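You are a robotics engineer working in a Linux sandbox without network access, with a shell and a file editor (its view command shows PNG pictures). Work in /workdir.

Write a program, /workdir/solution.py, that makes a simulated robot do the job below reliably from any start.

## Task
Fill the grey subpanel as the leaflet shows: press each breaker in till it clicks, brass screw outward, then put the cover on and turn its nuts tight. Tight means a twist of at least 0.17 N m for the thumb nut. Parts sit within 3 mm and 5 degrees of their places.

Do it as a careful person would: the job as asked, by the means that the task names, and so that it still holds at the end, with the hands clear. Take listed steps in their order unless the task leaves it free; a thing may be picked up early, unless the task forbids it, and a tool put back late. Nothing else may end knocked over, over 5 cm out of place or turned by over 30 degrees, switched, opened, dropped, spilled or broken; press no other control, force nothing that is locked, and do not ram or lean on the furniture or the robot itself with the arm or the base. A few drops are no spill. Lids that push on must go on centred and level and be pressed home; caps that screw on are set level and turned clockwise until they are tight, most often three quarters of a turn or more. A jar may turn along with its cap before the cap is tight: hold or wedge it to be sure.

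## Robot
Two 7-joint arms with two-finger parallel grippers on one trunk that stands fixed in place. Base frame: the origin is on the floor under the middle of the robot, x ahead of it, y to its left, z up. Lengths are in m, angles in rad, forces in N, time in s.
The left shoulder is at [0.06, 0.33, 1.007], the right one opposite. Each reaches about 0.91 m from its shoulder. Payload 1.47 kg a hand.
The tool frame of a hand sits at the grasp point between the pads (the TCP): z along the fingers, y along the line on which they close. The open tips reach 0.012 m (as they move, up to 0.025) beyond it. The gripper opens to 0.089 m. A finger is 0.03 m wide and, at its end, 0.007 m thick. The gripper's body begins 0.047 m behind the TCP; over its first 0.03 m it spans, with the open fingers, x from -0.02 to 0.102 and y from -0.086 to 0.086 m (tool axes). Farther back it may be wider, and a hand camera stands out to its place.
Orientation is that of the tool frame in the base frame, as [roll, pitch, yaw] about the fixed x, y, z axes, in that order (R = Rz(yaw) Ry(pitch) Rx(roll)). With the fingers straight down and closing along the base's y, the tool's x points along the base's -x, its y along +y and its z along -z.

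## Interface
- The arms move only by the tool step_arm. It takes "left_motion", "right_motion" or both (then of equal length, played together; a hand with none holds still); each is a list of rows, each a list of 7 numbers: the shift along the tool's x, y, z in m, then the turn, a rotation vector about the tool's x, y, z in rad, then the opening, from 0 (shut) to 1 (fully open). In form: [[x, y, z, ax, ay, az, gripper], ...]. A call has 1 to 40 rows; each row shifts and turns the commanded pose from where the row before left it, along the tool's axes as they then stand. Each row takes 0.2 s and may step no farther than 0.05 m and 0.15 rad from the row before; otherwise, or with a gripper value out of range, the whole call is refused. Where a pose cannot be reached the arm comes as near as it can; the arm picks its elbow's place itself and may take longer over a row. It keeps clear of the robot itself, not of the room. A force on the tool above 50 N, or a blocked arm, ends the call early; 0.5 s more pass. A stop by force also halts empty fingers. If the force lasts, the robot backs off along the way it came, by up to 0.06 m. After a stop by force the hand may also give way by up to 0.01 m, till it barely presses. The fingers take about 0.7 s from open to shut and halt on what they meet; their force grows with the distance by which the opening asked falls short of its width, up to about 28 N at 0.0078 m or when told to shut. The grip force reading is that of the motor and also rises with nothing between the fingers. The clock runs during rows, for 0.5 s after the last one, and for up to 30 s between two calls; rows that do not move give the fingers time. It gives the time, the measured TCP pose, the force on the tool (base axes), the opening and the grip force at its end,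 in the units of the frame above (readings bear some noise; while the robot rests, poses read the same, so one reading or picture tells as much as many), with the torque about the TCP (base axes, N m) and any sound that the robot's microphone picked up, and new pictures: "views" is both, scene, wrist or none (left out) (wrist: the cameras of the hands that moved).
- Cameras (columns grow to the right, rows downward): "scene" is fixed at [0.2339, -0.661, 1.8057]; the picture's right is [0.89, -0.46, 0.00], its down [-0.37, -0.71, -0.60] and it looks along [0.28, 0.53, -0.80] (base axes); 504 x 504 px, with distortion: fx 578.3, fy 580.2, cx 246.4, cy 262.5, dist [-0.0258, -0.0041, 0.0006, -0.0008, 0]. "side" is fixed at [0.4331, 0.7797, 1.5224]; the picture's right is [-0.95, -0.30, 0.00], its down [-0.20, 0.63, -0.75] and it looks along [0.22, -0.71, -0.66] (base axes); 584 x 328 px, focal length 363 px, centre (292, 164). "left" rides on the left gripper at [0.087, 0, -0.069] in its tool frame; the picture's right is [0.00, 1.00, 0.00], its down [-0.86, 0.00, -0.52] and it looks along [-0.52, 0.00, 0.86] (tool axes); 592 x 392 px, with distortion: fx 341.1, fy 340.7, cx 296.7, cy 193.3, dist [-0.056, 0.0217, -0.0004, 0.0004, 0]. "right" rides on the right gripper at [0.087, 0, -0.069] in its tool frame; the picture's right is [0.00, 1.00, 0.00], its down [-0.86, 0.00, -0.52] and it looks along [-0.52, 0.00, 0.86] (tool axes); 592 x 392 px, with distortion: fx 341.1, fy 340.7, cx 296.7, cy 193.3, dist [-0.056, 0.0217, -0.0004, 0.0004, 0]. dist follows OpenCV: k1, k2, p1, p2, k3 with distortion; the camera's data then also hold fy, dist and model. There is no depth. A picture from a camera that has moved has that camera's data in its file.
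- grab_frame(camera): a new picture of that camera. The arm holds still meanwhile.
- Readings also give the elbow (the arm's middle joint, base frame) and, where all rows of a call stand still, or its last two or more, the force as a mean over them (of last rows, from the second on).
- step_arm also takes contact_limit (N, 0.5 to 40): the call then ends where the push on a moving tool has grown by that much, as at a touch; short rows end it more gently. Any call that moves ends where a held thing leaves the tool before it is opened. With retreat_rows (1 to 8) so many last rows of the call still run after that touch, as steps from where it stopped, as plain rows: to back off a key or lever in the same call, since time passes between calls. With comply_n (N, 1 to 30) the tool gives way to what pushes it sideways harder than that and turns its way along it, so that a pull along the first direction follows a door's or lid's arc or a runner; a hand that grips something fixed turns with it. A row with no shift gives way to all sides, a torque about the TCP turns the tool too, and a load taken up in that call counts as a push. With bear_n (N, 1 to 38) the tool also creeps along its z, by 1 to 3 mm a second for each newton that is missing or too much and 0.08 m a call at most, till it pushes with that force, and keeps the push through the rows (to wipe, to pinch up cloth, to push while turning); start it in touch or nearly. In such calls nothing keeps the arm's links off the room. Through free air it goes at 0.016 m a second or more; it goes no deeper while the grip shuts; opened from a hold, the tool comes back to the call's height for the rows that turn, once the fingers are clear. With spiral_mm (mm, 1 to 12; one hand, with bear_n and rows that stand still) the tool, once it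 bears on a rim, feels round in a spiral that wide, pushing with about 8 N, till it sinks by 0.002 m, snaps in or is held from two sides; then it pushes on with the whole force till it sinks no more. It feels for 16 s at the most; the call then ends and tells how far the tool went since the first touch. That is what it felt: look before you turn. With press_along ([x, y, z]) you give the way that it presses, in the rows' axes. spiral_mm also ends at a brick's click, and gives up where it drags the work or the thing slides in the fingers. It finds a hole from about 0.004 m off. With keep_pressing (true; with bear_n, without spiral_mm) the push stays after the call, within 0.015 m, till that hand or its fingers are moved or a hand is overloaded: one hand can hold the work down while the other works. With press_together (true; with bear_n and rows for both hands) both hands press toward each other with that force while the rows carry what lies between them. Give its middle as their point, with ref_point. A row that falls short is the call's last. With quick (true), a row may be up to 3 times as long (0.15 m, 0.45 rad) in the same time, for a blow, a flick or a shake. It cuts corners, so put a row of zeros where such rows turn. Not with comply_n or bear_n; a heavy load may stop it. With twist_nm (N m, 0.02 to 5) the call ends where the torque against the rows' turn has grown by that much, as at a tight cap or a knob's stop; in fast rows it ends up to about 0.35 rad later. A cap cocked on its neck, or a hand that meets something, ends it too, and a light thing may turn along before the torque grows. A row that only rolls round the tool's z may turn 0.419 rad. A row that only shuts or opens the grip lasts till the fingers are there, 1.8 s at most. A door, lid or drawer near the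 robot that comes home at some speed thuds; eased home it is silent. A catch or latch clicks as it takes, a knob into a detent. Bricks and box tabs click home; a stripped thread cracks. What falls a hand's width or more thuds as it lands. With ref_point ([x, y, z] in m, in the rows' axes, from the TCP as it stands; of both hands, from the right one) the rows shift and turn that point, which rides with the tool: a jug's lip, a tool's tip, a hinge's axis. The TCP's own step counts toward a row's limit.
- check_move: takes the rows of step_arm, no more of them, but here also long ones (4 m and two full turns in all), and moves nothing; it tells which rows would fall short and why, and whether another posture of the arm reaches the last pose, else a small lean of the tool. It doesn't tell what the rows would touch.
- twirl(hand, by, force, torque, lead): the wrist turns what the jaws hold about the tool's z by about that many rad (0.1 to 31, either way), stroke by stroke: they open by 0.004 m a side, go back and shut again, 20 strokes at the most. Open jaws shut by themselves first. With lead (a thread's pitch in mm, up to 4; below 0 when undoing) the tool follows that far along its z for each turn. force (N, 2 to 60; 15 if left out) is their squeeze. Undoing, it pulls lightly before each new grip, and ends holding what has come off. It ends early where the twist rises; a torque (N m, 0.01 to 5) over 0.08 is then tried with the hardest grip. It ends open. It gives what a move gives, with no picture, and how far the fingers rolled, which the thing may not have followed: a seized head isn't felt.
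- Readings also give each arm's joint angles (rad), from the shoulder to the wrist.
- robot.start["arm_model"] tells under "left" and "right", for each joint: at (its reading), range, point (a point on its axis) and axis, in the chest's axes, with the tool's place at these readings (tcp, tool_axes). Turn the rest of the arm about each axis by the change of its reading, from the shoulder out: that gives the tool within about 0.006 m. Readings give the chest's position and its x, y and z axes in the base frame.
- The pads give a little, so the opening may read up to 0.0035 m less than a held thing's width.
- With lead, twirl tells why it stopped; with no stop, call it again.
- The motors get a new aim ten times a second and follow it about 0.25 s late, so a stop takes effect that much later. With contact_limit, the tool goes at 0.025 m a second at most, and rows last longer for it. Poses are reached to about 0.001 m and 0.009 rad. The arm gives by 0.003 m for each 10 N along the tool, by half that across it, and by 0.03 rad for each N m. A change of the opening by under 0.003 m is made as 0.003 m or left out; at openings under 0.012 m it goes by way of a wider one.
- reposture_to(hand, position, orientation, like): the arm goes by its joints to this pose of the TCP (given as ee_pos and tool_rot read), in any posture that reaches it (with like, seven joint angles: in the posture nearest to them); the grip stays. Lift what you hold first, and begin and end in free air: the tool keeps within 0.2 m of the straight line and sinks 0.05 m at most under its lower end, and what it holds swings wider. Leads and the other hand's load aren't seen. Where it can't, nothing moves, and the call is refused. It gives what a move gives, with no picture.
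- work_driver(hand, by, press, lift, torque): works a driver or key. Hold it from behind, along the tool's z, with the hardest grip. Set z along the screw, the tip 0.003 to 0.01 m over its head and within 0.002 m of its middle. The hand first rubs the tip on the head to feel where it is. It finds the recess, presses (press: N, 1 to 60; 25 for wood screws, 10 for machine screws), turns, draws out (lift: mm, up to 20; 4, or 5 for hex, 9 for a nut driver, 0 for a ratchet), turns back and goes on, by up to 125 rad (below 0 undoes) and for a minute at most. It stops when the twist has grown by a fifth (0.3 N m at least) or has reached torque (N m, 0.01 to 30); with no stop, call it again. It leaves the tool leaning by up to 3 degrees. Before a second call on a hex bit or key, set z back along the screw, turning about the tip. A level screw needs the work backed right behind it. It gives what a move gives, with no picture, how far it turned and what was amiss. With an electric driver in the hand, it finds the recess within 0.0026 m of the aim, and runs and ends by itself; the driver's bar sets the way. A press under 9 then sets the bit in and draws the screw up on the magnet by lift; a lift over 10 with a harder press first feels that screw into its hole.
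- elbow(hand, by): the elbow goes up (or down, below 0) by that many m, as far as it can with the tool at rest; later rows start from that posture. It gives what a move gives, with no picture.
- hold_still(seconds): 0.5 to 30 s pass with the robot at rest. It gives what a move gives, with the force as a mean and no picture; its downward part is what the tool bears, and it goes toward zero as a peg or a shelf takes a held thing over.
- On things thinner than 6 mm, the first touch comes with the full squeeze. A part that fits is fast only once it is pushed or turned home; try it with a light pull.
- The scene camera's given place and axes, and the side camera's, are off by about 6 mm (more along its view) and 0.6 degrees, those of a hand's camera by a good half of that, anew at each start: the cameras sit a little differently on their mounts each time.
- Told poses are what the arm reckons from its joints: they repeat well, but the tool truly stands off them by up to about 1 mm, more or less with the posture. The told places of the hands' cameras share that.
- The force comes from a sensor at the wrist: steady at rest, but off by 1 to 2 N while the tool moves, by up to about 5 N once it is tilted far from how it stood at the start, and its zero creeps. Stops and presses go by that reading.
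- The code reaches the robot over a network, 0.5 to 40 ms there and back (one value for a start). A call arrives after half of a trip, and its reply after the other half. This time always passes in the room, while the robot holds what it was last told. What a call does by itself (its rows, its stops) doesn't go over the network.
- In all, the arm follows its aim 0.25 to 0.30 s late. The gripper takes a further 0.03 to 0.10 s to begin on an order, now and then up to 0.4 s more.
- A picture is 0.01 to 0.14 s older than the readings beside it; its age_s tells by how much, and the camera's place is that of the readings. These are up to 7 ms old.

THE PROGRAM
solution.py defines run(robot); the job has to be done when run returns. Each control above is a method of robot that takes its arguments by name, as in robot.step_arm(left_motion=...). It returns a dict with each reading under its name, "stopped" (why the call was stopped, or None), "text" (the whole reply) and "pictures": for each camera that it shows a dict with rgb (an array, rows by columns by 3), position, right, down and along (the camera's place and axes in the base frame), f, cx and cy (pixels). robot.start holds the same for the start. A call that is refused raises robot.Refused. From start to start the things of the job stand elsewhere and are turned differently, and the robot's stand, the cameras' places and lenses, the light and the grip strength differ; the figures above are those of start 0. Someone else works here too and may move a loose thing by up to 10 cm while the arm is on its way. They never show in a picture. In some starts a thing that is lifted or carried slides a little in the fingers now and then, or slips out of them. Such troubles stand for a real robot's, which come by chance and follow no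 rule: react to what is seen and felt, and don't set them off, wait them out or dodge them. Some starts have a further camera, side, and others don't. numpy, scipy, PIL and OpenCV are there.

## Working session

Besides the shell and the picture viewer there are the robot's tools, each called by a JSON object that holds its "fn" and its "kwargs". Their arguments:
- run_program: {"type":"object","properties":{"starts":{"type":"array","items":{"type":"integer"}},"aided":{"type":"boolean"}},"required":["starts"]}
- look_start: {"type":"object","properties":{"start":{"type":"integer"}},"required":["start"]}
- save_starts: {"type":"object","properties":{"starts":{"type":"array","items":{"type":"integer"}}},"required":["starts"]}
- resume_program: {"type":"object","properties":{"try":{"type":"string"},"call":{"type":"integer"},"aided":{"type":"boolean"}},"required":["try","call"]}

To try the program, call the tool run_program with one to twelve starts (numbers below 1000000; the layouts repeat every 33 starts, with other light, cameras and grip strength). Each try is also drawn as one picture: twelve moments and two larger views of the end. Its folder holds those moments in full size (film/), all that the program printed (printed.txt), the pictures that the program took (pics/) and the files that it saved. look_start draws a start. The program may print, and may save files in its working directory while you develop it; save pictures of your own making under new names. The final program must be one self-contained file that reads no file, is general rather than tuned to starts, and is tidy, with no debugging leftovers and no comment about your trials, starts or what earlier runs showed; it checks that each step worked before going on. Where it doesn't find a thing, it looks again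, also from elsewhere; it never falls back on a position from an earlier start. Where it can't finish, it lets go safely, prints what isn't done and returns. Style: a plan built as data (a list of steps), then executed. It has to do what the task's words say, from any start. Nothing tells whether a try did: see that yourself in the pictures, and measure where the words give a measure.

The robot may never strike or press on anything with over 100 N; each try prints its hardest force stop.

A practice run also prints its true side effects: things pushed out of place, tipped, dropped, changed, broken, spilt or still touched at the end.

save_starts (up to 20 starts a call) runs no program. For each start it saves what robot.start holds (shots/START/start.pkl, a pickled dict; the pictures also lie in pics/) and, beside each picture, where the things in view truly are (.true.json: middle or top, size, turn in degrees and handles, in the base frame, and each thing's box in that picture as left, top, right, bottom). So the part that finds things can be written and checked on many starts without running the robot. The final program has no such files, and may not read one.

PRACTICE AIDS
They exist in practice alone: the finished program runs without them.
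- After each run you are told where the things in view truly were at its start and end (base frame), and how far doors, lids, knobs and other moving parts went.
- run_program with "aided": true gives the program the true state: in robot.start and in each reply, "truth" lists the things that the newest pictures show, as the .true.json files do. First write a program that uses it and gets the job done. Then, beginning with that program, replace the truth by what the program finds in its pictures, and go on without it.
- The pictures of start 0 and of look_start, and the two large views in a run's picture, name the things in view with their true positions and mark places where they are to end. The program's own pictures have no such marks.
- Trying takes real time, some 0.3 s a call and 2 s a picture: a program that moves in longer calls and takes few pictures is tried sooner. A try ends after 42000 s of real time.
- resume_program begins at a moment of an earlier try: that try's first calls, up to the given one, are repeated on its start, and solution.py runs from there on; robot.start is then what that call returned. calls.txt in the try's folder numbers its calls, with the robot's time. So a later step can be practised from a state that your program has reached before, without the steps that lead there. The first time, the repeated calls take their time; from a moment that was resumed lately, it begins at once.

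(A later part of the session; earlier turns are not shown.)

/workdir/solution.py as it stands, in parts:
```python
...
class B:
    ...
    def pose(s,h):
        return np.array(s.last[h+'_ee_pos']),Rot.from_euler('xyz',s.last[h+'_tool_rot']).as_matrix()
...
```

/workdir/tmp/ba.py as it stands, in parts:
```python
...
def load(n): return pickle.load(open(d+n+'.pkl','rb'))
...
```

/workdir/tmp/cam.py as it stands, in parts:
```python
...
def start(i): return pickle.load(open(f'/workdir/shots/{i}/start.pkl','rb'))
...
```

{"fn": "run_program", "kwargs": {"starts": [33,66,99,132], "aided": true}}

```text
start 33: the program ran to its end; ended at 218 s after 99 calls; force stops 0; side effects: none; picture: runs/014_start33/film.png
truly, at the start (base frame, m): main breaker middle [0.583, 0.282, 0.776], turned -87.0 degrees; red breaker middle [0.689, -0.301, 0.775], turned -90.0 degrees; red breaker middle [0.822, -0.309, 0.775], turned -81.0 degrees; blue breaker middle [0.76, -0.204, 0.775], turned -92.0 degrees; white breaker middle [0.734, -0.368, 0.775], turned -87.0 degrees; blue breaker middle [0.802, -0.257, 0.775], turned -83.0 degrees; blue breaker middle [0.563, -0.304, 0.775], turned -101.0 degrees; blue breaker middle [0.657, -0.46, 0.775], turned -99.0 degrees; red breaker middle [0.63, -0.189, 0.775], turned -94.0 degrees; double breaker middle [0.58, 0.187, 0.776], turned -127.0 degrees; white breaker middle [0.6, -0.366, 0.775], turned -95.0 degrees; red breaker middle [0.605, -0.249, 0.775], turned -92.0 degrees; double breaker middle [0.563, 0.383, 0.776], turned -97.0 degrees; panel cover middle [0.77, 0.302, 0.767], turned -90.0 degrees; thumb nut middle [0.538, 0.06, 0.747], turned -102.0 degrees; thumb nut middle [0.551, 0.018,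 0.747], turned -91.0 degrees
truly, at the end (base frame, m): main breaker middle [0.583, 0.282, 0.776], turned -87.0 degrees; red breaker middle [0.689, -0.301, 0.775], turned -90.0 degrees; red breaker middle [0.822, -0.309, 0.775], turned -81.0 degrees; blue breaker middle [0.76, -0.204, 0.775], turned -92.0 degrees; white breaker middle [0.734, -0.368, 0.775], turned -87.0 degrees; blue breaker middle [0.802, -0.257, 0.775], turned -83.0 degrees; blue breaker middle [0.563, -0.304, 0.775], turned -101.0 degrees; blue breaker middle [0.657, -0.46, 0.775], turned -99.0 degrees; red breaker middle [0.63, -0.189, 0.775], turned -94.0 degrees; double breaker middle [0.58, 0.187, 0.776], turned -127.0 degrees; white breaker middle [0.6, -0.366, 0.775], turned -95.0 degrees; red breaker middle [0.605, -0.249, 0.775], turned -92.0 degrees; double breaker middle [0.563, 0.383, 0.776], turned -97.0 degrees; panel cover middle [0.717, -0.022, 0.816], turned -90.0 degrees; thumb nut middle [0.538, 0.06, 0.747], turned -102.0 degrees; thumb nut middle [0.81, 0.1, 0.815], turned 77.0 degrees
.816], -138.0, 0)]
  back 140.7 [0.8085, 0.0996, 0.8354] F [13.9, -15.3, 0.5] M [-0.05, -0.11, 0.04] w 0.0221 28.0 
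cw16 143.7 [0.8087, 0.1036, 0.835] F [11.5, -15.0, 0.0] M [-0.35, -0.26, 0.05] w 0.0211 27.9 
  back 147.5 [0.8086, 0.0994, 0.8353] F [14.4, -16.0, 0.5] M [-0.06, -0.11, 0.04] w 0.0221 27.5 
cw17 150.5 [0.8088, 0.1033, 0.8351] F [14.2, -16.3, 0.0] M [-0.49, -0.21, 0.03] w 0.0211 27.9 
  back 154.3 [0.8096, 0.1003, 0.8352] F [18.4, -16.8, 0.5] M [-0.08, -0.11, 0.04] w 0.0216 27.8 
cw18 157.3 [0.8093, 0.1018, 0.8347] F [16.7, -18.7, -0.1] M [-0.56, -0.38, 0.04] w 0.0211 28.0 
  back 161.1 [0.8094, 0.1004, 0.8352] F [14.6, -16.7, 0.6] M [-0.1, -0.11, 0.03] w 0.0211 27.9 
cw19 164.3 [0.8091, 0.1016, 0.8347] F [16.6, -19.5, 0.0] M [-0.51, -0.38, 0.05] w 0.0211 27.6 
  back 168.1 [0.8085, 0.0997, 0.8354] F [18.4, -18.1, 0.7] M [-0.13, -0.14, 0.02] w 0.0211 28.0 
cw20 171.1 [0.809, 0.1024, 0.8348] F [16.8, -19.3, -0.1] M [-0.52, -0.31, 0.03] w 0.0211 27.9 
    [([0.81, 0.1, 0.815], 131.0, 0)]
  back 174.9 [0.809, 0.1002, 0.8354] F [18.1, -18.0, 0.6] M [-0.1, -0.12, 0.04] w 0.0216 27.7 
cw21 177.9 [0.8088, 0.1022, 0.8349] F [17.7, -19.8, -0.2] M [-0.52, -0.33, 0.04] w 0.0211 28.0 
    [([0.81, 0.1, 0.815], 100.0, 0)]
  back 181.8 [0.8096, 0.1002, 0.8356] F [17.8, -18.3, 0.6] M [-0.07, -0.14, 0.06] w 0.0221 27.7 
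cw22 184.7 [0.809, 0.1026, 0.835] F [17.3, -20.7, -0.2] M [-0.54, -0.31, 0.04] w 0.0211 28.1 
    [([0.81, 0.1, 0.815], 101.0, 0)]
  back 188.6 [0.8082, 0.0996, 0.8355] F [14.4, -19.0, 0.6] M [-0.12, -0.1, 0.01] w 0.0216 27.4 
cw23 191.6 [0.8087, 0.1032, 0.835] F [17.6, -20.3, -0.1] M [-0.54, -0.34, 0.02] w 0.0216 27.8 
    [([0.81, 0.1, 0.815], 71.0, 0)]
  back 195.4 [0.8081, 0.0995, 0.8353] F [16.1, -20.3, 0.6] M [-0.12, -0.13, 0.02] w 0.0221 27.8 
cw24 198.4 [0.8082, 0.1044, 0.8348] F [15.5, -18.9, -0.1] M [-0.54, -0.22, 0.06] w 0.0211 27.9 
    [([0.81, 0.1, 0.815], 40.0, 0)]
  back 201.9 [0.8087, 0.1001, 0.8354] F [19.7, -21.6, 0.6] M [-0.15, -0.16, 0.03] w 0.0211 27.9 
cw25 204.8 [0.8063, 0.1084, 0.8348] F [8.4, -15.1, 0.1] M [-0.53, -0.18, 0.0] w 0.0211 28.0 
    [([0.81, 0.1, 0.815], 9.0, 0)]
  back 208.3 [0.8083, 0.0997, 0.8354] F [18.3, -20.7, 0.8] M [-0.1, -0.13, 0.02] w 0.0221 28.1 
cw26 211.2 [0.808, 0.1053, 0.8351] F [14.7, -20.1, -0.2] M [-0.47, -0.3, 0.05] w 0.0211 27.5 
    [([0.81, 0.1, 0.815], 10.0, 0)]
  back 214.7 [0.8079, 0.0994, 0.8355] F [17.0, -21.6, 0.5] M [-0.17, -0.09, -0.01] w 0.0211 27.9 
real 326.06065940856934

start 66: the program ran to its end; ended at 220 s after 101 calls; force stops 0; side effects: none; picture: runs/014_start66/film.png
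truly, at the start (base frame, m): main breaker middle [0.583, 0.282, 0.776], turned -87.0 degrees; red breaker middle [0.689, -0.301, 0.775], turned -90.0 degrees; red breaker middle [0.822, -0.309, 0.775], turned -80.0 degrees; blue breaker middle [0.761, -0.203, 0.775], turned -92.0 degrees; white breaker middle [0.734, -0.368, 0.775], turned -87.0 degrees; blue breaker middle [0.802, -0.256, 0.775], turned -83.0 degrees; blue breaker middle [0.563, -0.304, 0.775], turned -101.0 degrees; blue breaker middle [0.658, -0.459, 0.775], turned -99.0 degrees; red breaker middle [0.63, -0.189, 0.775], turned -94.0 degrees; double breaker middle [0.579, 0.188, 0.776], turned -127.0 degrees; white breaker middle [0.6, -0.366, 0.775], turned -95.0 degrees; red breaker middle [0.605, -0.249, 0.775], turned -92.0 degrees; double breaker middle [0.563, 0.384, 0.776], turned -97.0 degrees; panel cover middle [0.77, 0.302, 0.767], turned -90.0 degrees; thumb nut middle [0.538, 0.061, 0.747], turned -102.0 degrees; thumb nut middle [0.551, 0.018, 0.747], turned -91.0 degrees
truly, at the end (base frame, m): main breaker middle [0.583, 0.282, 0.776], turned -87.0 degrees; red breaker middle [0.689, -0.301, 0.775], turned -90.0 degrees; red breaker middle [0.822, -0.309, 0.775], turned -80.0 degrees; blue breaker middle [0.761, -0.203, 0.775], turned -92.0 degrees; white breaker middle [0.734, -0.368, 0.775], turned -87.0 degrees; blue breaker middle [0.802, -0.256, 0.775], turned -83.0 degrees; blue breaker middle [0.563, -0.304, 0.775], turned -101.0 degrees; blue breaker middle [0.658, -0.459, 0.775], turned -99.0 degrees; red breaker middle [0.63, -0.189, 0.775], turned -94.0 degrees; double breaker middle [0.579, 0.188, 0.776], turned -127.0 degrees; white breaker middle [0.6,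 -0.366, 0.775], turned -95.0 degrees; red breaker middle [0.605, -0.249, 0.775], turned -92.0 degrees; double breaker middle [0.563, 0.384, 0.776], turned -97.0 degrees; panel cover middle [0.717, -0.022, 0.816], turned -90.0 degrees; thumb nut middle [0.538, 0.061, 0.747], turned -102.0 degrees; thumb nut middle [0.81, 0.1, 0.815], turned 47.0 degrees
40.0, 0)]
  back 141.7 [0.8076, 0.0987, 0.8358] F [10.1, -13.3, 0.4] M [-0.21, -0.13, -0.08] w 0.0212 28.3 
cw16 144.6 [0.8087, 0.1029, 0.8353] F [16.2, -17.3, 0.4] M [-0.43, -0.14, 0.0] w 0.0212 27.5 
  back 148.8 [0.8073, 0.0985, 0.8354] F [10.2, -14.4, 0.3] M [-0.14, -0.09, -0.08] w 0.0216 27.7 
cw17 151.8 [0.8087, 0.1032, 0.8349] F [15.5, -17.0, 0.4] M [-0.38, 0.01, -0.04] w 0.0212 28.1 
  back 156.0 [0.8088, 0.0994, 0.8358] F [12.2, -13.7, 0.3] M [-0.29, -0.23, -0.09] w 0.0216 28.3 
cw18 159.0 [0.8089, 0.1025, 0.8352] F [16.2, -17.4, 0.5] M [-0.3, -0.19, -0.04] w 0.0212 27.7 
  back 162.8 [0.8092, 0.0997, 0.8354] F [16.1, -15.9, 0.3] M [-0.19, -0.17, -0.06] w 0.022 27.9 
cw19 165.7 [0.8085, 0.1035, 0.835] F [15.6, -17.8, 0.5] M [-0.34, -0.26, 0.0] w 0.0212 28.0 
  back 169.5 [0.8082, 0.0991, 0.8353] F [12.6, -15.8, 0.2] M [-0.2, -0.23, -0.07] w 0.0216 27.9 
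cw20 172.5 [0.8088, 0.1032, 0.8352] F [17.2, -18.4, 0.6] M [-0.41, -0.16, -0.02] w 0.0212 28.1 
    [([0.81, 0.1, 0.815], 70.0, 0)]
  back 176.1 [0.8092, 0.1001, 0.8355] F [16.2, -15.9, 0.5] M [-0.24, -0.21, -0.09] w 0.0216 28.0 
cw21 179.1 [0.8093, 0.1019, 0.8352] F [19.2, -21.4, 0.4] M [-0.47, -0.23, -0.01] w 0.0212 28.0 
    [([0.81, 0.1, 0.815], 70.0, 0)]
  back 182.9 [0.8086, 0.0995, 0.8352] F [17.1, -16.6, 0.5] M [-0.26, -0.11, -0.1] w 0.0216 27.9 
cw22 185.8 [0.8089, 0.1023, 0.8352] F [18.6, -20.6, 0.2] M [-0.51, -0.22, 0.0] w 0.0212 27.5 
    [([0.81, 0.1, 0.815], 40.0, 0)]
  back 189.7 [0.8078, 0.0989, 0.8353] F [15.3, -17.5, 0.2] M [-0.27, -0.17, -0.08] w 0.0212 28.5 
cw23 192.7 [0.8085, 0.1035, 0.8352] F [16.3, -19.3, 0.5] M [-0.46, -0.22, -0.02] w 0.0216 28.3 
    [([0.81, 0.1, 0.815], 12.0, 0)]
  back 196.1 [0.8083, 0.0991, 0.835] F [17.2, -18.4, 0.6] M [-0.26, -0.14, -0.08] w 0.0212 27.6 
cw24 199.0 [0.807, 0.107, 0.8352] F [11.0, -15.3, 0.5] M [-0.33, -0.19, 0.0] w 0.0212 28.6 
    [([0.81, 0.1, 0.815], -21.0, 0)]
  back 202.4 [0.8081, 0.0994, 0.8353] F [16.3, -18.6, 0.3] M [-0.25, -0.17, -0.09] w 0.0212 27.9 
cw25 205.4 [0.8066, 0.1074, 0.8351] F [10.4, -14.9, 1.1] M [-0.38, -0.12, 0.0] w 0.0212 27.6 
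    [([0.81, 0.1, 0.815], -21.0, 0)]
  back 209.2 [0.8081, 0.0994, 0.8355] F [18.0, -19.6, 0.3] M [-0.21, -0.22, -0.08] w 0.022 27.8 
cw26 212.2 [0.8075, 0.105, 0.8351] F [15.1, -19.5, 0.6] M [-0.42, -0.09, -0.02] w 0.0216 27.5 
    [([0.81, 0.1, 0.815], -49.0, 0)]
  back 216.0 [0.8084, 0.0995, 0.8353] F [18.7, -20.1, 0.2] M [-0.28, -0.21, -0.07] w 0.0216 27.9 
real 322.47936248779297

start 99: the program ran to its end; ended at 220 s after 100 calls; force stops 0; side effects: none; picture: runs/014_start99/film.png
truly, at the start (base frame, m): main breaker middle [0.583, 0.282, 0.776], turned -87.0 degrees; red breaker middle [0.689, -0.301, 0.775], turned -90.0 degrees; red breaker middle [0.822, -0.309, 0.775], turned -81.0 degrees; blue breaker middle [0.76, -0.204, 0.775], turned -92.0 degrees; white breaker middle [0.734, -0.368, 0.775], turned -87.0 degrees; blue breaker middle [0.802, -0.257, 0.775], turned -83.0 degrees; blue breaker middle [0.563, -0.304, 0.775], turned -101.0 degrees; blue breaker middle [0.657, -0.46, 0.775], turned -99.0 degrees; red breaker middle [0.63, -0.189, 0.775], turned -94.0 degrees; double breaker middle [0.58, 0.187, 0.776], turned -127.0 degrees; white breaker middle [0.6, -0.366, 0.775], turned -95.0 degrees; red breaker middle [0.605, -0.249, 0.775], turned -92.0 degrees; double breaker middle [0.563, 0.383, 0.776], turned -97.0 degrees; panel cover middle [0.77, 0.302, 0.767], turned -90.0 degrees; thumb nut middle [0.538, 0.06, 0.747], turned -102.0 degrees; thumb nut middle [0.551, 0.018, 0.747], turned -91.0 degrees
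truly, at the end (base frame, m): main breaker middle [0.583, 0.282, 0.776], turned -87.0 degrees; red breaker middle [0.689, -0.301, 0.775], turned -90.0 degrees; red breaker middle [0.822, -0.309, 0.775], turned -81.0 degrees; blue breaker middle [0.76, -0.204, 0.775], turned -92.0 degrees; white breaker middle [0.734, -0.368, 0.775], turned -87.0 degrees; blue breaker middle [0.802, -0.257, 0.775], turned -83.0 degrees; blue breaker middle [0.563, -0.304, 0.775], turned -101.0 degrees; blue breaker middle [0.657, -0.46, 0.775], turned -99.0 degrees; red breaker middle [0.63, -0.189, 0.775], turned -94.0 degrees; double breaker middle [0.58, 0.187, 0.776], turned -127.0 degrees; white breaker middle [0.6, -0.366, 0.775], turned -95.0 degrees; red breaker middle [0.605, -0.249, 0.775], turned -92.0 degrees; double breaker middle [0.563, 0.383, 0.776], turned -97.0 degrees; panel cover middle [0.717, -0.022, 0.816], turned -90.0 degrees; thumb nut middle [0.538, 0.06, 0.747], turned -102.0 degrees; thumb nut middle [0.81, 0.1, 0.816], turned -74.0 degrees
, 0)]
  back 143.1 [0.8088, 0.0993, 0.8359] F [16.4, -15.6, 0.3] M [-0.11, -0.1, 0.04] w 0.0216 27.6 
cw16 146.0 [0.809, 0.1018, 0.8352] F [15.7, -18.7, -0.9] M [-0.41, -0.24, -0.04] w 0.0211 27.3 
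  back 150.3 [0.8089, 0.0994, 0.8351] F [16.3, -15.3, 0.2] M [-0.16, -0.1, 0.02] w 0.0216 28.1 
cw17 153.2 [0.8087, 0.1021, 0.8349] F [16.0, -17.9, -0.3] M [-0.45, -0.15, -0.04] w 0.0211 28.2 
  back 157.1 [0.8091, 0.0996, 0.8354] F [17.4, -16.7, 0.3] M [-0.04, -0.04, 0.06] w 0.0216 27.9 
cw18 160.0 [0.8088, 0.1016, 0.8346] F [18.0, -19.3, -0.5] M [-0.45, -0.16, -0.03] w 0.0211 27.8 
  back 163.6 [0.8079, 0.0989, 0.8351] F [13.2, -16.1, 0.5] M [-0.16, -0.01, 0.01] w 0.0211 27.9 
cw19 166.6 [0.8086, 0.1019, 0.8349] F [16.7, -19.2, -0.4] M [-0.44, -0.12, 0.0] w 0.0211 28.1 
  back 170.2 [0.8086, 0.0994, 0.8351] F [17.9, -17.8, 0.1] M [-0.06, -0.11, 0.03] w 0.0211 28.4 
cw20 173.3 [0.8091, 0.1019, 0.8349] F [16.7, -19.7, -0.3] M [-0.46, -0.3, 0.0] w 0.0211 28.0 
    [([0.81, 0.1, 0.815], 131.0, 0)]
  back 177.2 [0.8081, 0.0989, 0.8351] F [16.6, -18.4, 0.2] M [-0.1, -0.04, 0.05] w 0.0216 27.9 
cw21 180.2 [0.8086, 0.1029, 0.8346] F [15.9, -19.6, -0.4] M [-0.47, -0.15, -0.01] w 0.0211 27.7 
    [([0.81, 0.1, 0.815], 131.0, 0)]
  back 184.0 [0.8078, 0.0988, 0.8352] F [13.7, -17.7, 0.2] M [-0.22, 0.01, 0.01] w 0.0211 28.3 
cw22 187.0 [0.8087, 0.1027, 0.8349] F [18.7, -20.8, -0.4] M [-0.52, -0.34, -0.03] w 0.0211 28.0 
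    [([0.81, 0.1, 0.815], 131.0, 0)]
  back 190.8 [0.8086, 0.0993, 0.8351] F [15.8, -18.2, 0.3] M [-0.14, 0.01, 0.02] w 0.0211 28.1 
cw23 193.8 [0.807, 0.1061, 0.8348] F [10.4, -15.5, 0.0] M [-0.44, -0.11, -0.05] w 0.0211 28.0 
    [([0.81, 0.1, 0.815], 129.0, 0)]
  back 197.2 [0.8089, 0.0995, 0.8353] F [19.9, -19.5, 0.6] M [-0.17, -0.09, 0.01] w 0.0216 28.4 
cw24 200.3 [0.8077, 0.1047, 0.8351] F [17.0, -19.0, -0.4] M [-0.55, -0.15, -0.01] w 0.0211 28.3 
    [([0.81, 0.1, 0.815], 129.0, 0)]
  back 203.7 [0.808, 0.0993, 0.8351] F [19.0, -20.9, 0.1] M [-0.14, -0.1, 0.03] w 0.022 27.2 
cw25 206.7 [0.808, 0.1041, 0.8352] F [15.9, -19.6, -0.5] M [-0.52, -0.13, -0.01] w 0.0211 27.4 
    [([0.81, 0.1, 0.815], 130.0, 0)]
  back 210.1 [0.8081, 0.099, 0.8351] F [18.3, -21.6, 0.2] M [-0.16, -0.09, -0.02] w 0.0211 27.9 
cw26 213.1 [0.806, 0.1084, 0.8349] F [6.6, -13.7, 1.8] M [-0.43, -0.06, -0.01] w 0.0211 27.8 
    [([0.81, 0.1, 0.816], 159.0, 0)]
  back 216.6 [0.8075, 0.0989, 0.8352] F [19.3, -22.4, -0.2] M [-0.16, -0.04, 0.0] w 0.0216 27.5 
real 322.31384682655334

start 132: the program ran to its end; ended at 220 s after 102 calls; force stops 0; side effects: none; picture: runs/014_start132/film.png
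truly, at the start (base frame, m): main breaker middle [0.583, 0.282, 0.776], turned -87.0 degrees; red breaker middle [0.689, -0.301, 0.775], turned -90.0 degrees; red breaker middle [0.822, -0.309, 0.775], turned -81.0 degrees; blue breaker middle [0.76, -0.204, 0.775], turned -92.0 degrees; white breaker middle [0.734, -0.368, 0.775], turned -87.0 degrees; blue breaker middle [0.802, -0.257, 0.775], turned -83.0 degrees; blue breaker middle [0.563, -0.304, 0.775], turned -101.0 degrees; blue breaker middle [0.657, -0.46, 0.775], turned -99.0 degrees; red breaker middle [0.63, -0.189, 0.775], turned -94.0 degrees; double breaker middle [0.58, 0.187, 0.776], turned -127.0 degrees; white breaker middle [0.6, -0.366, 0.775], turned -95.0 degrees; red breaker middle [0.605, -0.249, 0.775], turned -92.0 degrees; double breaker middle [0.563, 0.383, 0.776], turned -97.0 degrees; panel cover middle [0.77, 0.302, 0.767], turned -90.0 degrees; thumb nut middle [0.538, 0.06, 0.747], turned -102.0 degrees; thumb nut middle [0.551, 0.018, 0.747], turned -91.0 degrees
truly, at the end (base frame, m): main breaker middle [0.583, 0.282, 0.776], turned -87.0 degrees; red breaker middle [0.689, -0.301, 0.775], turned -90.0 degrees; red breaker middle [0.822, -0.309, 0.775], turned -81.0 degrees; blue breaker middle [0.76, -0.204, 0.775], turned -92.0 degrees; white breaker middle [0.734, -0.368, 0.775], turned -87.0 degrees; blue breaker middle [0.802, -0.257, 0.775], turned -83.0 degrees; blue breaker middle [0.563, -0.304, 0.775], turned -101.0 degrees; blue breaker middle [0.657, -0.46, 0.775], turned -99.0 degrees; red breaker middle [0.63, -0.189, 0.775], turned -94.0 degrees; double breaker middle [0.58, 0.187, 0.776], turned -127.0 degrees; white breaker middle [0.6, -0.366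, 0.775], turned -95.0 degrees; red breaker middle [0.605, -0.249, 0.775], turned -92.0 degrees; double breaker middle [0.563, 0.383, 0.776], turned -97.0 degrees; panel cover middle [0.717, -0.022, 0.816], turned -90.0 degrees; thumb nut middle [0.538, 0.06, 0.747], turned -102.0 degrees; thumb nut middle [0.81, 0.1, 0.815], turned -16.0 degrees
ck 140.7 [0.8082, 0.0995, 0.8355] F [13.6, -12.8, 0.1] M [-0.16, -0.15, -0.02] w 0.022 28.1 
cw16 143.7 [0.8082, 0.1033, 0.8351] F [13.6, -16.8, -0.1] M [-0.17, -0.24, 0.05] w 0.0213 27.8 
  back 147.9 [0.8088, 0.0997, 0.8356] F [16.7, -13.6, 0.0] M [-0.15, -0.19, -0.01] w 0.0217 28.6 
cw17 150.9 [0.8087, 0.1021, 0.8351] F [14.2, -19.1, 0.0] M [-0.23, -0.29, 0.06] w 0.0213 27.9 
  back 155.1 [0.8087, 0.0998, 0.8354] F [14.7, -14.0, -0.1] M [-0.18, -0.18, -0.02] w 0.0217 27.9 
cw18 158.1 [0.8087, 0.1021, 0.835] F [14.7, -18.4, 0.1] M [-0.4, -0.32, 0.07] w 0.0213 27.3 
  back 161.9 [0.8072, 0.099, 0.835] F [12.3, -14.6, -0.1] M [-0.18, -0.14, -0.03] w 0.0213 28.2 
cw19 164.8 [0.8081, 0.1033, 0.8344] F [15.8, -18.1, 0.0] M [-0.3, -0.2, 0.04] w 0.0213 27.6 
  back 169.1 [0.8088, 0.1001, 0.8351] F [16.8, -15.7, -0.2] M [-0.18, -0.19, -0.02] w 0.0217 28.6 
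cw20 172.1 [0.8086, 0.1022, 0.8344] F [16.6, -19.8, 0.0] M [-0.39, -0.25, 0.06] w 0.0213 27.7 
    [([0.81, 0.1, 0.815], -81.0, 0)]
  back 175.9 [0.8081, 0.0997, 0.8349] F [15.5, -15.7, 0.0] M [-0.14, -0.13, -0.03] w 0.0217 28.0 
cw21 178.9 [0.8085, 0.1026, 0.8345] F [16.7, -19.6, -0.1] M [-0.42, -0.24, 0.07] w 0.0213 27.8 
    [([0.81, 0.1, 0.815], -111.0, 0)]
  back 183.1 [0.8086, 0.1, 0.8351] F [18.4, -16.5, -0.1] M [-0.23, -0.17, -0.03] w 0.0217 27.9 
cw22 186.1 [0.8085, 0.1027, 0.8348] F [16.2, -19.8, 0.1] M [-0.35, -0.35, 0.04] w 0.0217 27.9 
    [([0.81, 0.1, 0.815], -108.0, 0)]
  back 189.9 [0.8073, 0.0992, 0.8353] F [11.1, -16.9, 0.0] M [-0.24, -0.14, -0.04] w 0.0217 27.8 
cw23 192.9 [0.8078, 0.1037, 0.8347] F [12.9, -18.8, 0.4] M [-0.31, -0.32, 0.06] w 0.0217 28.0 
    [([0.81, 0.1, 0.815], -108.0, 0)]
  back 196.7 [0.8074, 0.0993, 0.8352] F [13.5, -17.3, -0.2] M [-0.23, -0.18, -0.07] w 0.0213 28.0 
cw24 199.7 [0.808, 0.1036, 0.8345] F [15.4, -19.9, -0.1] M [-0.38, -0.28, 0.06] w 0.0217 27.6 
    [([0.81, 0.1, 0.815], -138.0, 0)]
  back 203.8 [0.8072, 0.0992, 0.8351] F [13.1, -18.3, -0.2] M [-0.16, -0.21, -0.05] w 0.0217 27.7 
cw25 206.7 [0.8078, 0.1042, 0.8347] F [15.2, -20.3, -0.2] M [-0.38, -0.25, 0.04] w 0.0217 27.9 
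    [([0.81, 0.1, 0.815], -138.0, 0)]
  back 210.1 [0.808, 0.0998, 0.8354] F [16.1, -19.2, -0.1] M [-0.26, -0.15, -0.06] w 0.0213 27.4 
cw26 213.1 [0.8062, 0.1081, 0.8348] F [9.5, -16.1, 1.2] M [-0.3, -0.18, 0.05] w 0.0213 27.8 
    [([0.81, 0.1, 0.815], -111.0, 0)]
  back 216.9 [0.8083, 0.1, 0.8351] F [18.4, -19.2, -0.1] M [-0.21, -0.2, -0.03] w 0.0217 27.7 
real 332.38133549690247
```

```bash
cd /workdir && head -50 runs/014_start33/printed.txt | cut -c1-220
```

```text
rep 2.8813748236773326e-16 [-0.0718  1.1012  0.0001  0.6557  0.3523  1.4206 -1.7018] [-0.07, 1.121, -0.007, 0.62, 0.358, 1.442, -1.698]
grip 7.7 [0.7698, 0.3004, 0.7902] F [0.0, 0.2, -0.3] M [0.0, -0.12, 0.08] w 0.012 27.9 
lower 17.8 [0.7151, -0.0221, 0.8396] F [0.2, 0.7, -1.9] M [-0.19, -0.11, -0.03] w 0.012 28.3 ['stopped in row 10 (left hand): the force on the tool changed']
[ 0.715  -0.0216  0.8388]
at nut 27.4 [0.5487, 0.019, 0.7706] F [-0.2, 0.2, 0.7] M [0.02, 0.09, 0.01] w 0.0367 0.0 
grip nut 28.4 [0.5491, 0.0189, 0.7705] F [-0.3, 0.2, 0.5] M [0.02, 0.06, 0.02] w 0.0211 27.5 
set nut 35.7 [0.8084, 0.0988, 0.8419] F [0.1, -0.9, 1.0] M [0.06, 0.05, 0.08] w 0.0211 27.8 ['stopped in row 8 (left hand): the force on the tool changed ']
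[0.8085 0.0987 0.8474]
    [([0.81, 0.1, 0.819], -41.0, 0)]
[0. 0. 0.]
cw0 39.7 [0.8091, 0.1021, 0.8418] F [-1.6, -1.9, 0.0] M [-0.06, -0.03, -0.01] w 0.0211 27.4 
    [([0.81, 0.1, 0.819], -141.0, 0)]
  back 42.7 [0.8091, 0.0994, 0.8404] F [2.0, -2.7, 0.7] M [0.01, 0.02, 0.07] w 0.0221 27.7 
cw1 45.6 [0.8095, 0.1014, 0.8399] F [2.3, -3.4, -0.1] M [-0.09, 0.01, 0.02] w 0.0221 28.1 
    [([0.81, 0.1, 0.818], 119.0, 0)]
  back 49.1 [0.8088, 0.0993, 0.8404] F [2.2, -2.9, 0.8] M [0.0, 0.08, 0.06] w 0.0216 28.2 
cw2 52.1 [0.8095, 0.1017, 0.8399] F [1.2, -3.3, 0.1] M [-0.09, -0.02, 0.01] w 0.0216 28.1 
    [([0.81, 0.1, 0.818], 16.0, 0)]
  back 55.3 [0.8092, 0.1, 0.84] F [2.3, -3.0, 0.6] M [0.0, 0.03, 0.06] w 0.0211 28.4 
cw3 58.3 [0.8097, 0.101, 0.8394] F [6.2, -6.1, -0.1] M [-0.32, 0.09, 0.02] w 0.0211 27.7 
  back 61.7 [0.809, 0.0994, 0.8397] F [5.1, -4.6, 0.8] M [-0.03, 0.0, 0.05] w 0.0221 27.5 
cw4 64.7 [0.8092, 0.1014, 0.8394] F [6.3, -5.4, -0.1] M [-0.26, 0.0, 0.03] w 0.0221 28.1 
  back 67.8 [0.809, 0.0998, 0.8397] F [6.2, -5.2, 0.7] M [0.07, -0.03, 0.05] w 0.0216 27.0 
cw5 70.8 [0.8095, 0.1015, 0.8392] F [4.5, -5.8, 0.1] M [-0.16, -0.1, 0.03] w 0.0216 28.2 
    [([0.81, 0.1, 0.817], 73.0, 0)]
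  back 74.3 [0.8084, 0.0991, 0.8387] F [5.1, -5.6, 0.7] M [-0.01, -0.02, 0.06] w 0.0211 28.6 
cw6 77.2 [0.8094, 0.1017, 0.8383] F [6.5, -6.2, 0.1] M [-0.25, 0.1, 0.04] w 0.0211 27.8 
  back 81.2 [0.8089, 0.0996, 0.8386] F [4.7, -5.9, 0.6] M [-0.05, -0.05, 0.06] w 0.0211 28.1 
cw7 84.2 [0.8095, 0.1015, 0.8381] F [8.4, -8.7, 0.0] M [-0.31, -0.01, 0.04] w 0.0211 28.2 
  back 87.4 [0.8082, 0.0993, 0.8373] F [5.7, -7.0, 0.8] M [-0.04, -0.04, 0.03] w 0.0216 27.1 
cw8 90.5 [0.8091, 0.1022, 0.8368] F [5.1, -7.9, -0.1] M [-0.3, -0.24, 0.05] w 0.0216 27.5 
  back 93.9 [0.8089, 0.0996, 0.8379] F [8.2, -8.2, 0.6] M [0.02, -0.06, 0.06] w 0.0221 27.4 
cw9 96.9 [0.8089, 0.1029, 0.8374] F [6.2, -8.9, 0.0] M [-0.39, 0.03, 0.04] w 0.0211 27.8 
  back 100.3 [0.8087, 0.0996, 0.8383] F [6.6, -8.3, 0.7] M [-0.02, -0.11, 0.06] w 0.0221 28.3 
cw10 103.3 [0.8093, 0.1019, 0.8377] F [6.9, -10.3, 0.0] M [-0.39, -0.2, 0.05] w 0.0221 28.1 
    [([0.81, 0.1, 0.816], 20.0, 0)]
  back 106.8 [0.8092, 0.1, 0.8389] F [8.3, -9.2, 0.7] M [-0.08, -0.09, 0.04] w 0.0216 27.8 
cw11 109.8 [0.8093, 0.1015, 0.8383] F [10.5, -12.5, -0.2] M [-0.47, -0.08, 0.04] w 0.0211 27.6 
  back 113.0 [0.8101, 0.1005, 0.8374] F [13.0, -11.3, 0.5] M [-0.03, -0.11, 0.06] w 0.0216 28.6 
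cw12 115.9 [0.8095, 0.1013, 0.8369] F [12.9, -15.0, 0.0] M [-0.46, -0.17, 0.02] w 0.0211 28.1 
  back 120.2 [0.8095, 0.0999, 0.8367] F [10.4, -11.8, 0.7] M [-0.07, -0.12, 0.03] w 0.0221 27.6 
cw13 123.2 [0.8091, 0.1027, 0.8364] F [12.3, -15.1, -0.1] M [-0.56, -0.23, 0.04] w 0.0211 27.6 
  back 127.1 [0.81, 0.1005, 0.8358] F [14.7, -14.1, 0.6] M [-0.06, -0.12, 0.05] w 0.0216 28.0 
cw14 130.0 [0.8093, 0.1013, 0.8355] F [13.7, -17.2, -0.1] M [-0.36, -0.34, 0.03] w 0.0211 27.7 
  back 133.9 [0.8082, 0.0991, 0.8351] F [10.8, -14.3, 0.5] M [-0.02, -0.09, 0.03] w 0.0216 28.2 
cw15 136.8 [0.8089, 0.1029, 0.8349] F [10.8, -14.7, -0.2] M [-0.32, -0.29, 0.05] w 0.0216 27.9 
    [([0.81, 0.1, 0.816], -138.0, 0)]
  back 140.7 [0.8085, 0.0996, 0.8354] F [13.9, -15.3, 0.5] M [-0.05, -0.11, 0.04] w 0.0221 28.0 
cw16 143.7 [0.8087, 0.1036, 0.835] F [11.5, -15.0, 0.0] M [-0.35, -0.26, 0.05] w 0.0211 27.9 
  back 147.5 [0.8086, 0.0994, 0.8353] F [14.4, -16.0, 0.5] M [-0.06, -0.11, 0.04] w 0.0221 27.5 
```

```bash
cd /workdir && python3 -c "
import pickle,numpy as np
np.set_printoptions(precision=4,suppress=True,linewidth=150)
s=pickle.load(open('shots/0/start.pkl','rb'))
print([k for k in s])
for h in ('left','right'):
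    m=s['arm_model'][h]; print(h,np.array(m['range']).T)
m=s['arm_model']['right']; P=np.array(m['point']);A=np.array(m['axis']); print(P,A,m['tcp'])
for i in range(33):
    s=pickle.load(open(f'shots/{i}/start.pkl','rb')); print(i,s['chest position'],s['left_ee_pos'],s['left_joint angles'][6],s['right_ee_pos'],s['right_joint angles'][6], s['left_tool_rot'], len(s['pictures']))
"
```

```text
['stopped', 'text', 'clock', 'left_ee_pos', 'left_tool_rot', 'left_wrist_force', 'left_moment', 'left_grip_width', 'left_grasp_force', 'left_joint angles', 'left_elbow', 'right_ee_pos', 'right_tool_rot', 'right_wrist_force', 'right_moment', 'right_grip_width', 'right_grasp_force', 'right_joint angles', 'right_elbow', 'chest position', 'chest axes', 'pictures', 'arm_model']
left [[-3.0543 -2.0246 -3.0543 -0.0524 -3.0543 -1.6581 -3.0543]
 [ 3.0543  2.0595  3.0543  3.1591  3.0543  3.1067  3.0543]]
right [[-3.0543 -2.0246 -3.0543 -0.0524 -3.0543 -1.6581 -3.0543]
 [ 3.0543  2.0595  3.0543  3.1591  3.0543  3.1067  3.0543]]
[[ 0.06   -0.33    0.    ]
 [ 0.06   -0.33    0.    ]
 [ 0.1025 -0.3405  0.2897]
 [ 0.1394 -0.3772  0.283 ]
 [ 0.3883 -0.6234  0.2543]
 [ 0.3883 -0.6234  0.2543]
 [ 0.4414 -0.6778  0.1573]] [[ 0.      0.      1.    ]
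 [ 0.2393  0.971   0.    ]
 [ 0.1452 -0.0358  0.9888]
 [ 0.6967  0.7133 -0.0765]
 [ 0.6664 -0.683  -0.299 ]
 [ 0.7158  0.6983  0.0003]
 [ 0.0005 -0.0001 -1.    ]] [0.4414, -0.6778, 0.0075]
0 [-0.0002, 0.0001, 1.0069] [0.3656, 0.14, 1.1029] -2.412 [0.4411, -0.678, 1.0144] 2.344 [3.142, 0.0, 3.14] 4
1 [0.0001, 0.0001, 1.0071] [0.3715, 0.1237, 1.1022] -2.459 [0.3551, -0.6013, 1.0278] 2.361 [-3.141, 0.0, 3.141] 4
2 [-0.0001, 0.0001, 1.0069] [0.4301, 0.1718, 1.048] -2.676 [0.413, -0.2089, 1.0868] -2.435 [-3.142, 0.0, 3.141] 4
3 [-0.0001, -0.0001, 1.0069] [0.4236, 0.1863, 1.0105] -2.693 [0.4393, -0.6798, 0.9892] 2.367 [3.141, 0.0, 3.14] 4
4 [-0.0001, -0.0, 1.0072] [0.4072, 0.2195, 1.0563] -2.728 [0.4175, -0.1992, 1.0857] -2.435 [3.14, -0.002, 3.14] 4
5 [-0.0001, 0.0001, 1.007] [0.4206, 0.193, 1.0779] -2.702 [0.3633, -0.146, 1.0912] -2.436 [3.141, 0.002, 3.14] 4
6 [0.0001, 0.0, 1.007] [0.407, 0.2204, 1.0642] -2.73 [0.4467, -0.671, 1.0507] 2.363 [-3.141, 0.0, 3.14] 4
7 [0.0, 0.0001, 1.007] [0.3637, 0.1448, 1.0958] -2.47 [0.443, -0.6759, 1.0177] 2.402 [-3.142, 0.0, -3.141] 4
8 [0.0001, 0.0, 1.0069] [0.448, 0.2164, 1.0277] -2.576 [0.4468, -0.6717, 0.9891] 2.389 [-3.138, 0.002, -3.138] 4
9 [-0.0, -0.0, 1.0069] [0.3619, 0.1498, 1.1015] -2.426 [0.4157, -0.2023, 1.0905] -2.436 [-3.141, -0.002, 3.142] 4
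10 [0.0, -0.0001, 1.007] [0.4216, 0.1909, 1.036] -2.695 [0.4405, -0.6789, 0.9893] 2.368 [3.141, 0.0, 3.141] 4
11 [-0.0, -0.0001, 1.007] [0.4048, 0.2247, 1.1044] -2.744 [0.4453, -0.6735, 1.0431] 2.363 [3.142, 0.0, 3.14] 4
12 [-0.0001, -0.0001, 1.007] [0.4121, 0.2108, 1.0721] -2.721 [0.4449, -0.674, 1.036] 2.36 [3.141, -0.002, 3.142] 4
13 [0.0001, -0.0002, 1.007] [0.4293, 0.1724, 1.0544] -2.681 [0.3579, -0.5973, 1.045] 2.374 [3.138, 0.0, 3.135] 4
14 [-0.0001, 0.0001, 1.007] [0.4275, 0.1768, 1.0751] -2.684 [0.4153, -0.2046, 1.0552] -2.419 [3.141, 0.0, 3.141] 4
15 [-0.0001, 0.0, 1.0071] [0.4438, 0.2195, 1.0357] -2.583 [0.4335, -0.1619, 1.0723] -2.442 [3.14, 0.0, 3.142] 4
16 [-0.0001, -0.0, 1.007] [0.3698, 0.1292, 1.0768] -2.417 [0.4436, -0.6742, 1.0357] 2.356 [-3.141, 0.0, 3.141] 4
17 [0.0, 0.0001, 1.0071] [0.441, 0.2278, 1.0766] -2.642 [0.4466, -0.6723, 0.9892] 2.388 [3.141, 0.0, 3.142] 4
18 [-0.0, -0.0001, 1.007] [0.4103, 0.2123, 1.0285] -2.717 [0.4416, -0.6782, 0.9901] 2.372 [-3.14, -0.002, 3.14] 4
19 [-0.0002, -0.0002, 1.0068] [0.4277, 0.1747, 1.0559] -2.679 [0.4327, -0.1654, 1.076] -2.442 [-3.141, 0.0, 3.14] 4
20 [0.0001, -0.0001, 1.007] [0.4061, 0.2223, 1.0846] -2.737 [0.3563, -0.5991, 1.0731] 2.368 [-3.141, 0.0, -3.142] 4
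21 [-0.0001, -0.0001, 1.0071] [0.4652, 0.2129, 1.0367] -2.648 [0.414, -0.2072, 1.0939] -2.438 [-3.141, 0.0, -3.141] 4
22 [-0.0002, -0.0001, 1.007] [0.3635, 0.1454, 1.0902] -2.419 [0.446, -0.6725, 0.989] 2.386 [-3.141, 0.0, 3.14] 4
23 [-0.0001, -0.0, 1.0071] [0.3587, 0.1564, 1.0883] -2.417 [0.4451, -0.6733, 0.9893] 2.384 [3.14, 0.006, 3.138] 4
24 [0.0, -0.0, 1.0069] [0.434, 0.1615, 1.038] -2.667 [0.4328, -0.1661, 1.014] -2.447 [3.142, 0.002, 3.14] 4
25 [-0.0, -0.0001, 1.0068] [0.4331, 0.1629, 1.0641] -2.669 [0.415, -0.2039, 1.0904] -2.436 [3.141, 0.0, 3.14] 4
26 [0.0001, 0.0, 1.0069] [0.4225, 0.1893, 1.0339] -2.693 [0.4716, -0.2506, 1.0192] -2.735 [3.141, 0.0, 3.142] 4
27 [-0.0001, -0.0, 1.0071] [0.4106, 0.2132, 1.0409] -2.719 [0.45, -0.6684, 1.0222] 2.372 [-3.141, 0.0, 3.14] 4
28 [-0.0001, -0.0002, 1.0071] [0.4145, 0.2055, 1.0535] -2.712 [0.3546, -0.601, 1.0534] 2.361 [-3.141, 0.0, 3.142] 4
29 [-0.0001, -0.0001, 1.0071] [0.361, 0.1517, 1.1097] -2.426 [0.4089, -0.2169, 1.0908] -2.433 [3.142, 0.0, 3.141] 4
30 [-0.0, -0.0, 1.0069] [0.4044, 0.2248, 1.0417] -2.731 [0.4237, -0.1888, 1.0648] -2.428 [3.141, 0.002, 3.14] 4
31 [-0.0, -0.0, 1.0071] [0.4683, 0.2544, 1.0414] -2.684 [0.44, -0.6796, 0.9892] 2.368 [3.142, 0.002, -3.142] 4
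32 [0.0003, 0.0, 1.007] [0.4286, 0.1761, 1.0243] -2.683 [0.3467, -0.182, 1.1072] -2.412 [3.142, 0.0, -3.142] 4
```

```bash
cd /workdir && cat > dev/m0.py <<'EOF'
import numpy as np, cv2, pickle, os, time
from scipy.spatial.transform import Rotation
np.set_printoptions(precision=4, suppress=True, linewidth=160)
X, Y, Z = np.eye(3)
FULL = 0.0888
def spin(axis, deg):
    T = np.eye(4); T[:3, :3] = Rotation.from_rotvec(np.radians(deg) * np.asarray(axis)).as_matrix(); return T
def shift(*xyz):
    T = np.eye(4); T[:3, 3] = np.ravel(xyz); return T
DOWN = spin(X, 180)
inv = np.linalg.inv
def tip(w): return 0.025 - 0.013 * (max(w - 0.014, 0) / 0.075) ** 2.3
def pinch(point, heading, lean, w):
    low = 0.015 * np.clip(lean / 30, -1, 1)
    T = spin(Z, heading) @ spin(Y, -lean) @ DOWN
    p = T[:3, :3] @ [-low, 0, tip(w)]; p[2] = (T[:3, :3] @ [-0.015 * np.sign(lean), 0, tip(w)])[2]
    return shift(np.array(point) - p) @ T
class Arm:
    def __init__(s, robot, h):
        s.robot, s.h = robot, h; s.read(robot.start); s.aim = s.pose; s.opening = s.width
        s.shoulder = np.array([0.06, 0.33 if h == 'left' else -0.33, 1.007])
    def read(s, o):
        h = s.h; s.o = o
        s.pose = shift(o[h + '_ee_pos']); s.pose[:3, :3] = Rotation.from_euler('xyz', o[h + '_tool_rot']).as_matrix()
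        s.force = np.array(o[h + '_wrist_force']); s.width = o[h + '_grip_width']; s.q = o[h + '_joint angles']
    def say(s, tag):
        o = s.o; h = s.h
        print(tag, o['clock'], s.pose[:3, 3], 'F', s.force, 'M', o[h + '_moment'], 'w', s.width, o[h + '_grasp_force'], 'q4', s.q[3], str(o['stopped'] or '')[:70], o.get('heard') or '')
    def angles(s, T, roll=0):
        n = np.cross(-Z, T[:3, 2]); tilt = n * np.arctan2(np.linalg.norm(n), -T[2, 2]) / (np.linalg.norm(n) + 1e-12)
        x = Rotation.from_rotvec(-tilt).apply(T[:3, 0]); w = T[:3, 3] - 0.247 * T[:3, 2] - s.shoulder
        near = np.arctan2(w[1], w[0]) + (roll if s.h == 'left' else -roll)
        return np.array([*tilt[:2], near + (np.arctan2(x[1], x[0]) - near + np.pi) % (2 * np.pi) - np.pi])
    def rows(s, goals, step, ang):
        rows = []; a0 = s.angles(s.aim, s.q[6]); g = min(1, s.opening / FULL)
        for goal in goals:
            a1 = s.angles(goal); p0 = s.aim[:3, 3]; p1 = goal[:3, 3]
            n = int(max(1, np.ceil(np.linalg.norm(p1 - p0) / step), np.ceil((np.linalg.norm((a1 - a0)[:2]) + abs(a1 - a0)[2]) / ang)))
            for t in np.arange(1, n + 1) / n:
                a = np.degrees(a0 + t * (a1 - a0)); T = shift(p0 + t * (p1 - p0)) @ spin([a[0], a[1], 0], 1) @ spin(Z, a[2]) @ DOWN
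                D = inv(s.aim) @ T; s.aim = T
                rows.append([*map(float, D[:3, 3]), *map(float, Rotation.from_matrix(D[:3, :3]).as_rotvec()), g])
            a0 = a1
        return rows
    def move(s, *goals, w=None, step=0.045, ang=0.145, still=0, tag=None, **kw):
        if w is not None: s.opening = w
        rows = s.rows(goals, step, ang) + [[0] * 6 + [min(1, s.opening / FULL)]] * still
        for k in range(0, len(rows), 40):
            s.read(s.robot.step_arm(**{s.h + '_motion': rows[k:k + 40]}, **kw))
            if s.o['stopped']: s.aim = s.pose; s.say('STOP'); break
        else:
            if tag: s.say(tag)
        return s.o
    def by(s, d, **kw): return s.move(shift(d) @ s.aim, **kw)
    def grip(s, w, tag=None): return s.move(w=w, still=1, tag=tag)
    def settle(s, goal, log=False):
        for k in range(4):
            D = inv(s.pose) @ goal; e = np.linalg.norm(D[:3, 3]); a = Rotation.from_matrix(D[:3, :3]).magnitude()
            if log: print('   settle', ((goal - s.pose)[:3, 3] * 1000).round(1), round(a, 4))
            if (e < 0.0005 and a < 0.005) or k == 3: break
            s.aim = s.pose; s.move(goal)
        s.aim = goal
    def pic(s, name=None):
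        o = s.robot.grab_frame(camera=s.h); p = dict(o['pictures'][s.h]); p['tool'] = s.pose; p['truth'] = o.get('truth')
        if name: pickle.dump(p, open(name + '.pkl', 'wb'))
        return o.get('truth')
def up(T, d): return shift(0, 0, d) @ T
EOF
cat > dev/e10.py <<'EOF'
def run(robot):
    seed=int(os.getcwd().split('start')[-1]); rng=np.random.default_rng(seed)
    A={h:Arm(robot,h) for h in('left','right')}
    truth=[t for t in robot.start['truth']]
    cov=[t for t in truth if 'cover' in t['name']]; print('cover',cov)
    P=shift(0.715,-0.020,0.74)
    def frame(t): return shift(t['centre'][0],t['centre'][1],0.74)@spin(Z,t['yaw']-90)
    jobs=[]
    main=[t for t in truth if 'main' in t['name']]
    if main: jobs.append(('left',main[0],-1,1.5,90,0))
    S=sorted([t for t in truth if t['name'].split()[0] in('red','blue','white') and t['centre'][0]<0.755],key=lambda t:t['centre'][0])
    for t,(row,k,hd,lean) in zip(S,[(1,5,90,32),(1,6,90,25),(-1,3,-90,10),(-1,4,-90,10),(-1,6,-90,0),(-1,5,-90,0),(-1,8,-90,0),(-1,7,-90,0)]): jobs.append(('right',t,row,k,hd,lean))
    last=None
    for n,(h,t,row,k,hd,lean) in enumerate(jobs):
        a=A[h]
        if last and last!=h: A[last].move(pinch((0.45,0.42,1.0),0,0,0.04))
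        last=h
        G=pinch((0,0,0.0642-0.011),hd,lean,0.04)
        B=frame(t); print('JOB',n,h,t['name'],t['centre'],t['yaw'],row,k,hd,lean)
        a.move(up(B@G,0.12),up(B@G,0.045),w=0.056)
        T=a.pic('pre%d'%n); t2=min([u for u in T if u['name']==t['name']],key=lambda u:np.linalg.norm(np.subtract(u['centre'],t['centre'])),default=t)
        if np.linalg.norm(np.subtract(t2['centre'],t['centre']))>0.002:
            print('MOVED',t2); B=frame(t2); a.move(up(B@G,0.045))
        a.move(up(B@G,0.016)); a.settle(up(B@G,0.016),log=n<2); a.move(B@G,step=0.01); a.grip(0,tag='grip'); err=(inv(B@G)@a.pose)[:3,3]
        a.by(Z*0.09,tag='lift')
        S_=P@shift(row*0.0393,(4.5-k)*0.0254,0.0113)@spin(Z,0 if row>0 else 180)
        a.move(up(S_@G,0.085),tag='carried'); T=a.pic('held%d'%n); Bh=a.pose@inv(G); c=Bh@[0,0,0.0355,1]
        t3=min([u for u in T if u['name']==t['name']],key=lambda u:np.linalg.norm(np.subtract(u['centre'],c[:3])),default=None)
        if t3: print('   in hand',((t3['centre']-c[:3])*1000).round(1),t3['yaw'],t3['tilt'],'grasp err',(err*1000).round(1))
        if a.width<0.03: print('LOST',t3); a.pic('lost%d'%n); pickle.dump(dict(robot.grab_frame(camera='scene')['pictures']['scene']),open('scene%d.pkl'%n,'wb')); continue
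        off=rng.choice([-2.5,-1.5,0,1.5,2.5],2)*0.001
        if rng.random()<0.7: off[rng.integers(2)]=0
        for o in (off,off*0):
            goal=shift(*o,0)@S_@G
            a.move(up(goal,0.018)); a.settle(up(goal,0.018)); a.move(up(goal,-0.008),step=0.005,contact_limit=6)
            dz=a.pose[2,3]-goal[2,3]; print('   OFF',o*1000,'dz %.1f'%(dz*1000),'lat',((a.pose-S_@G)[:2,3]*1000).round(1))
            if dz<0.003: break
            a.move(up(goal,0.018))
        else: print('NOT IN')
        for j in range(12):
            o=a.by(-Z*0.004,tag='   push')
            if o.get('heard') or a.force[2]>42 or o['stopped']: break
        print('   PUSHED',j,'dz %.1f'%((a.pose[2,3]-goal[2,3])*1000),o.get('heard'))
        a.by(Z*0.004*(j+1),tag='   eased'); a.grip(0.05); a.by(Z*0.05,tag='   clear'); T=a.pic('post%d'%n); c=S_@[0,0,0.0355,1]
        print('   END',min(T,key=lambda u:np.linalg.norm(np.subtract(u['centre'],c[:3]))))
        a.by(Z*0.05)
    a=A['right']
    for w in (0,0.021,0.03,0.04,0.05,0.06,0.076,0.0888)[seed%2::2]:
        g=pinch((0.570,-0.27,0.74),0,0,w) if 0 else pinch((0.715-0.0393,-0.02+0.0762,0.8144),0,0,w)
EOF
cat dev/m0.py dev/e10.py > solution.py
```

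```text
(no output)
```

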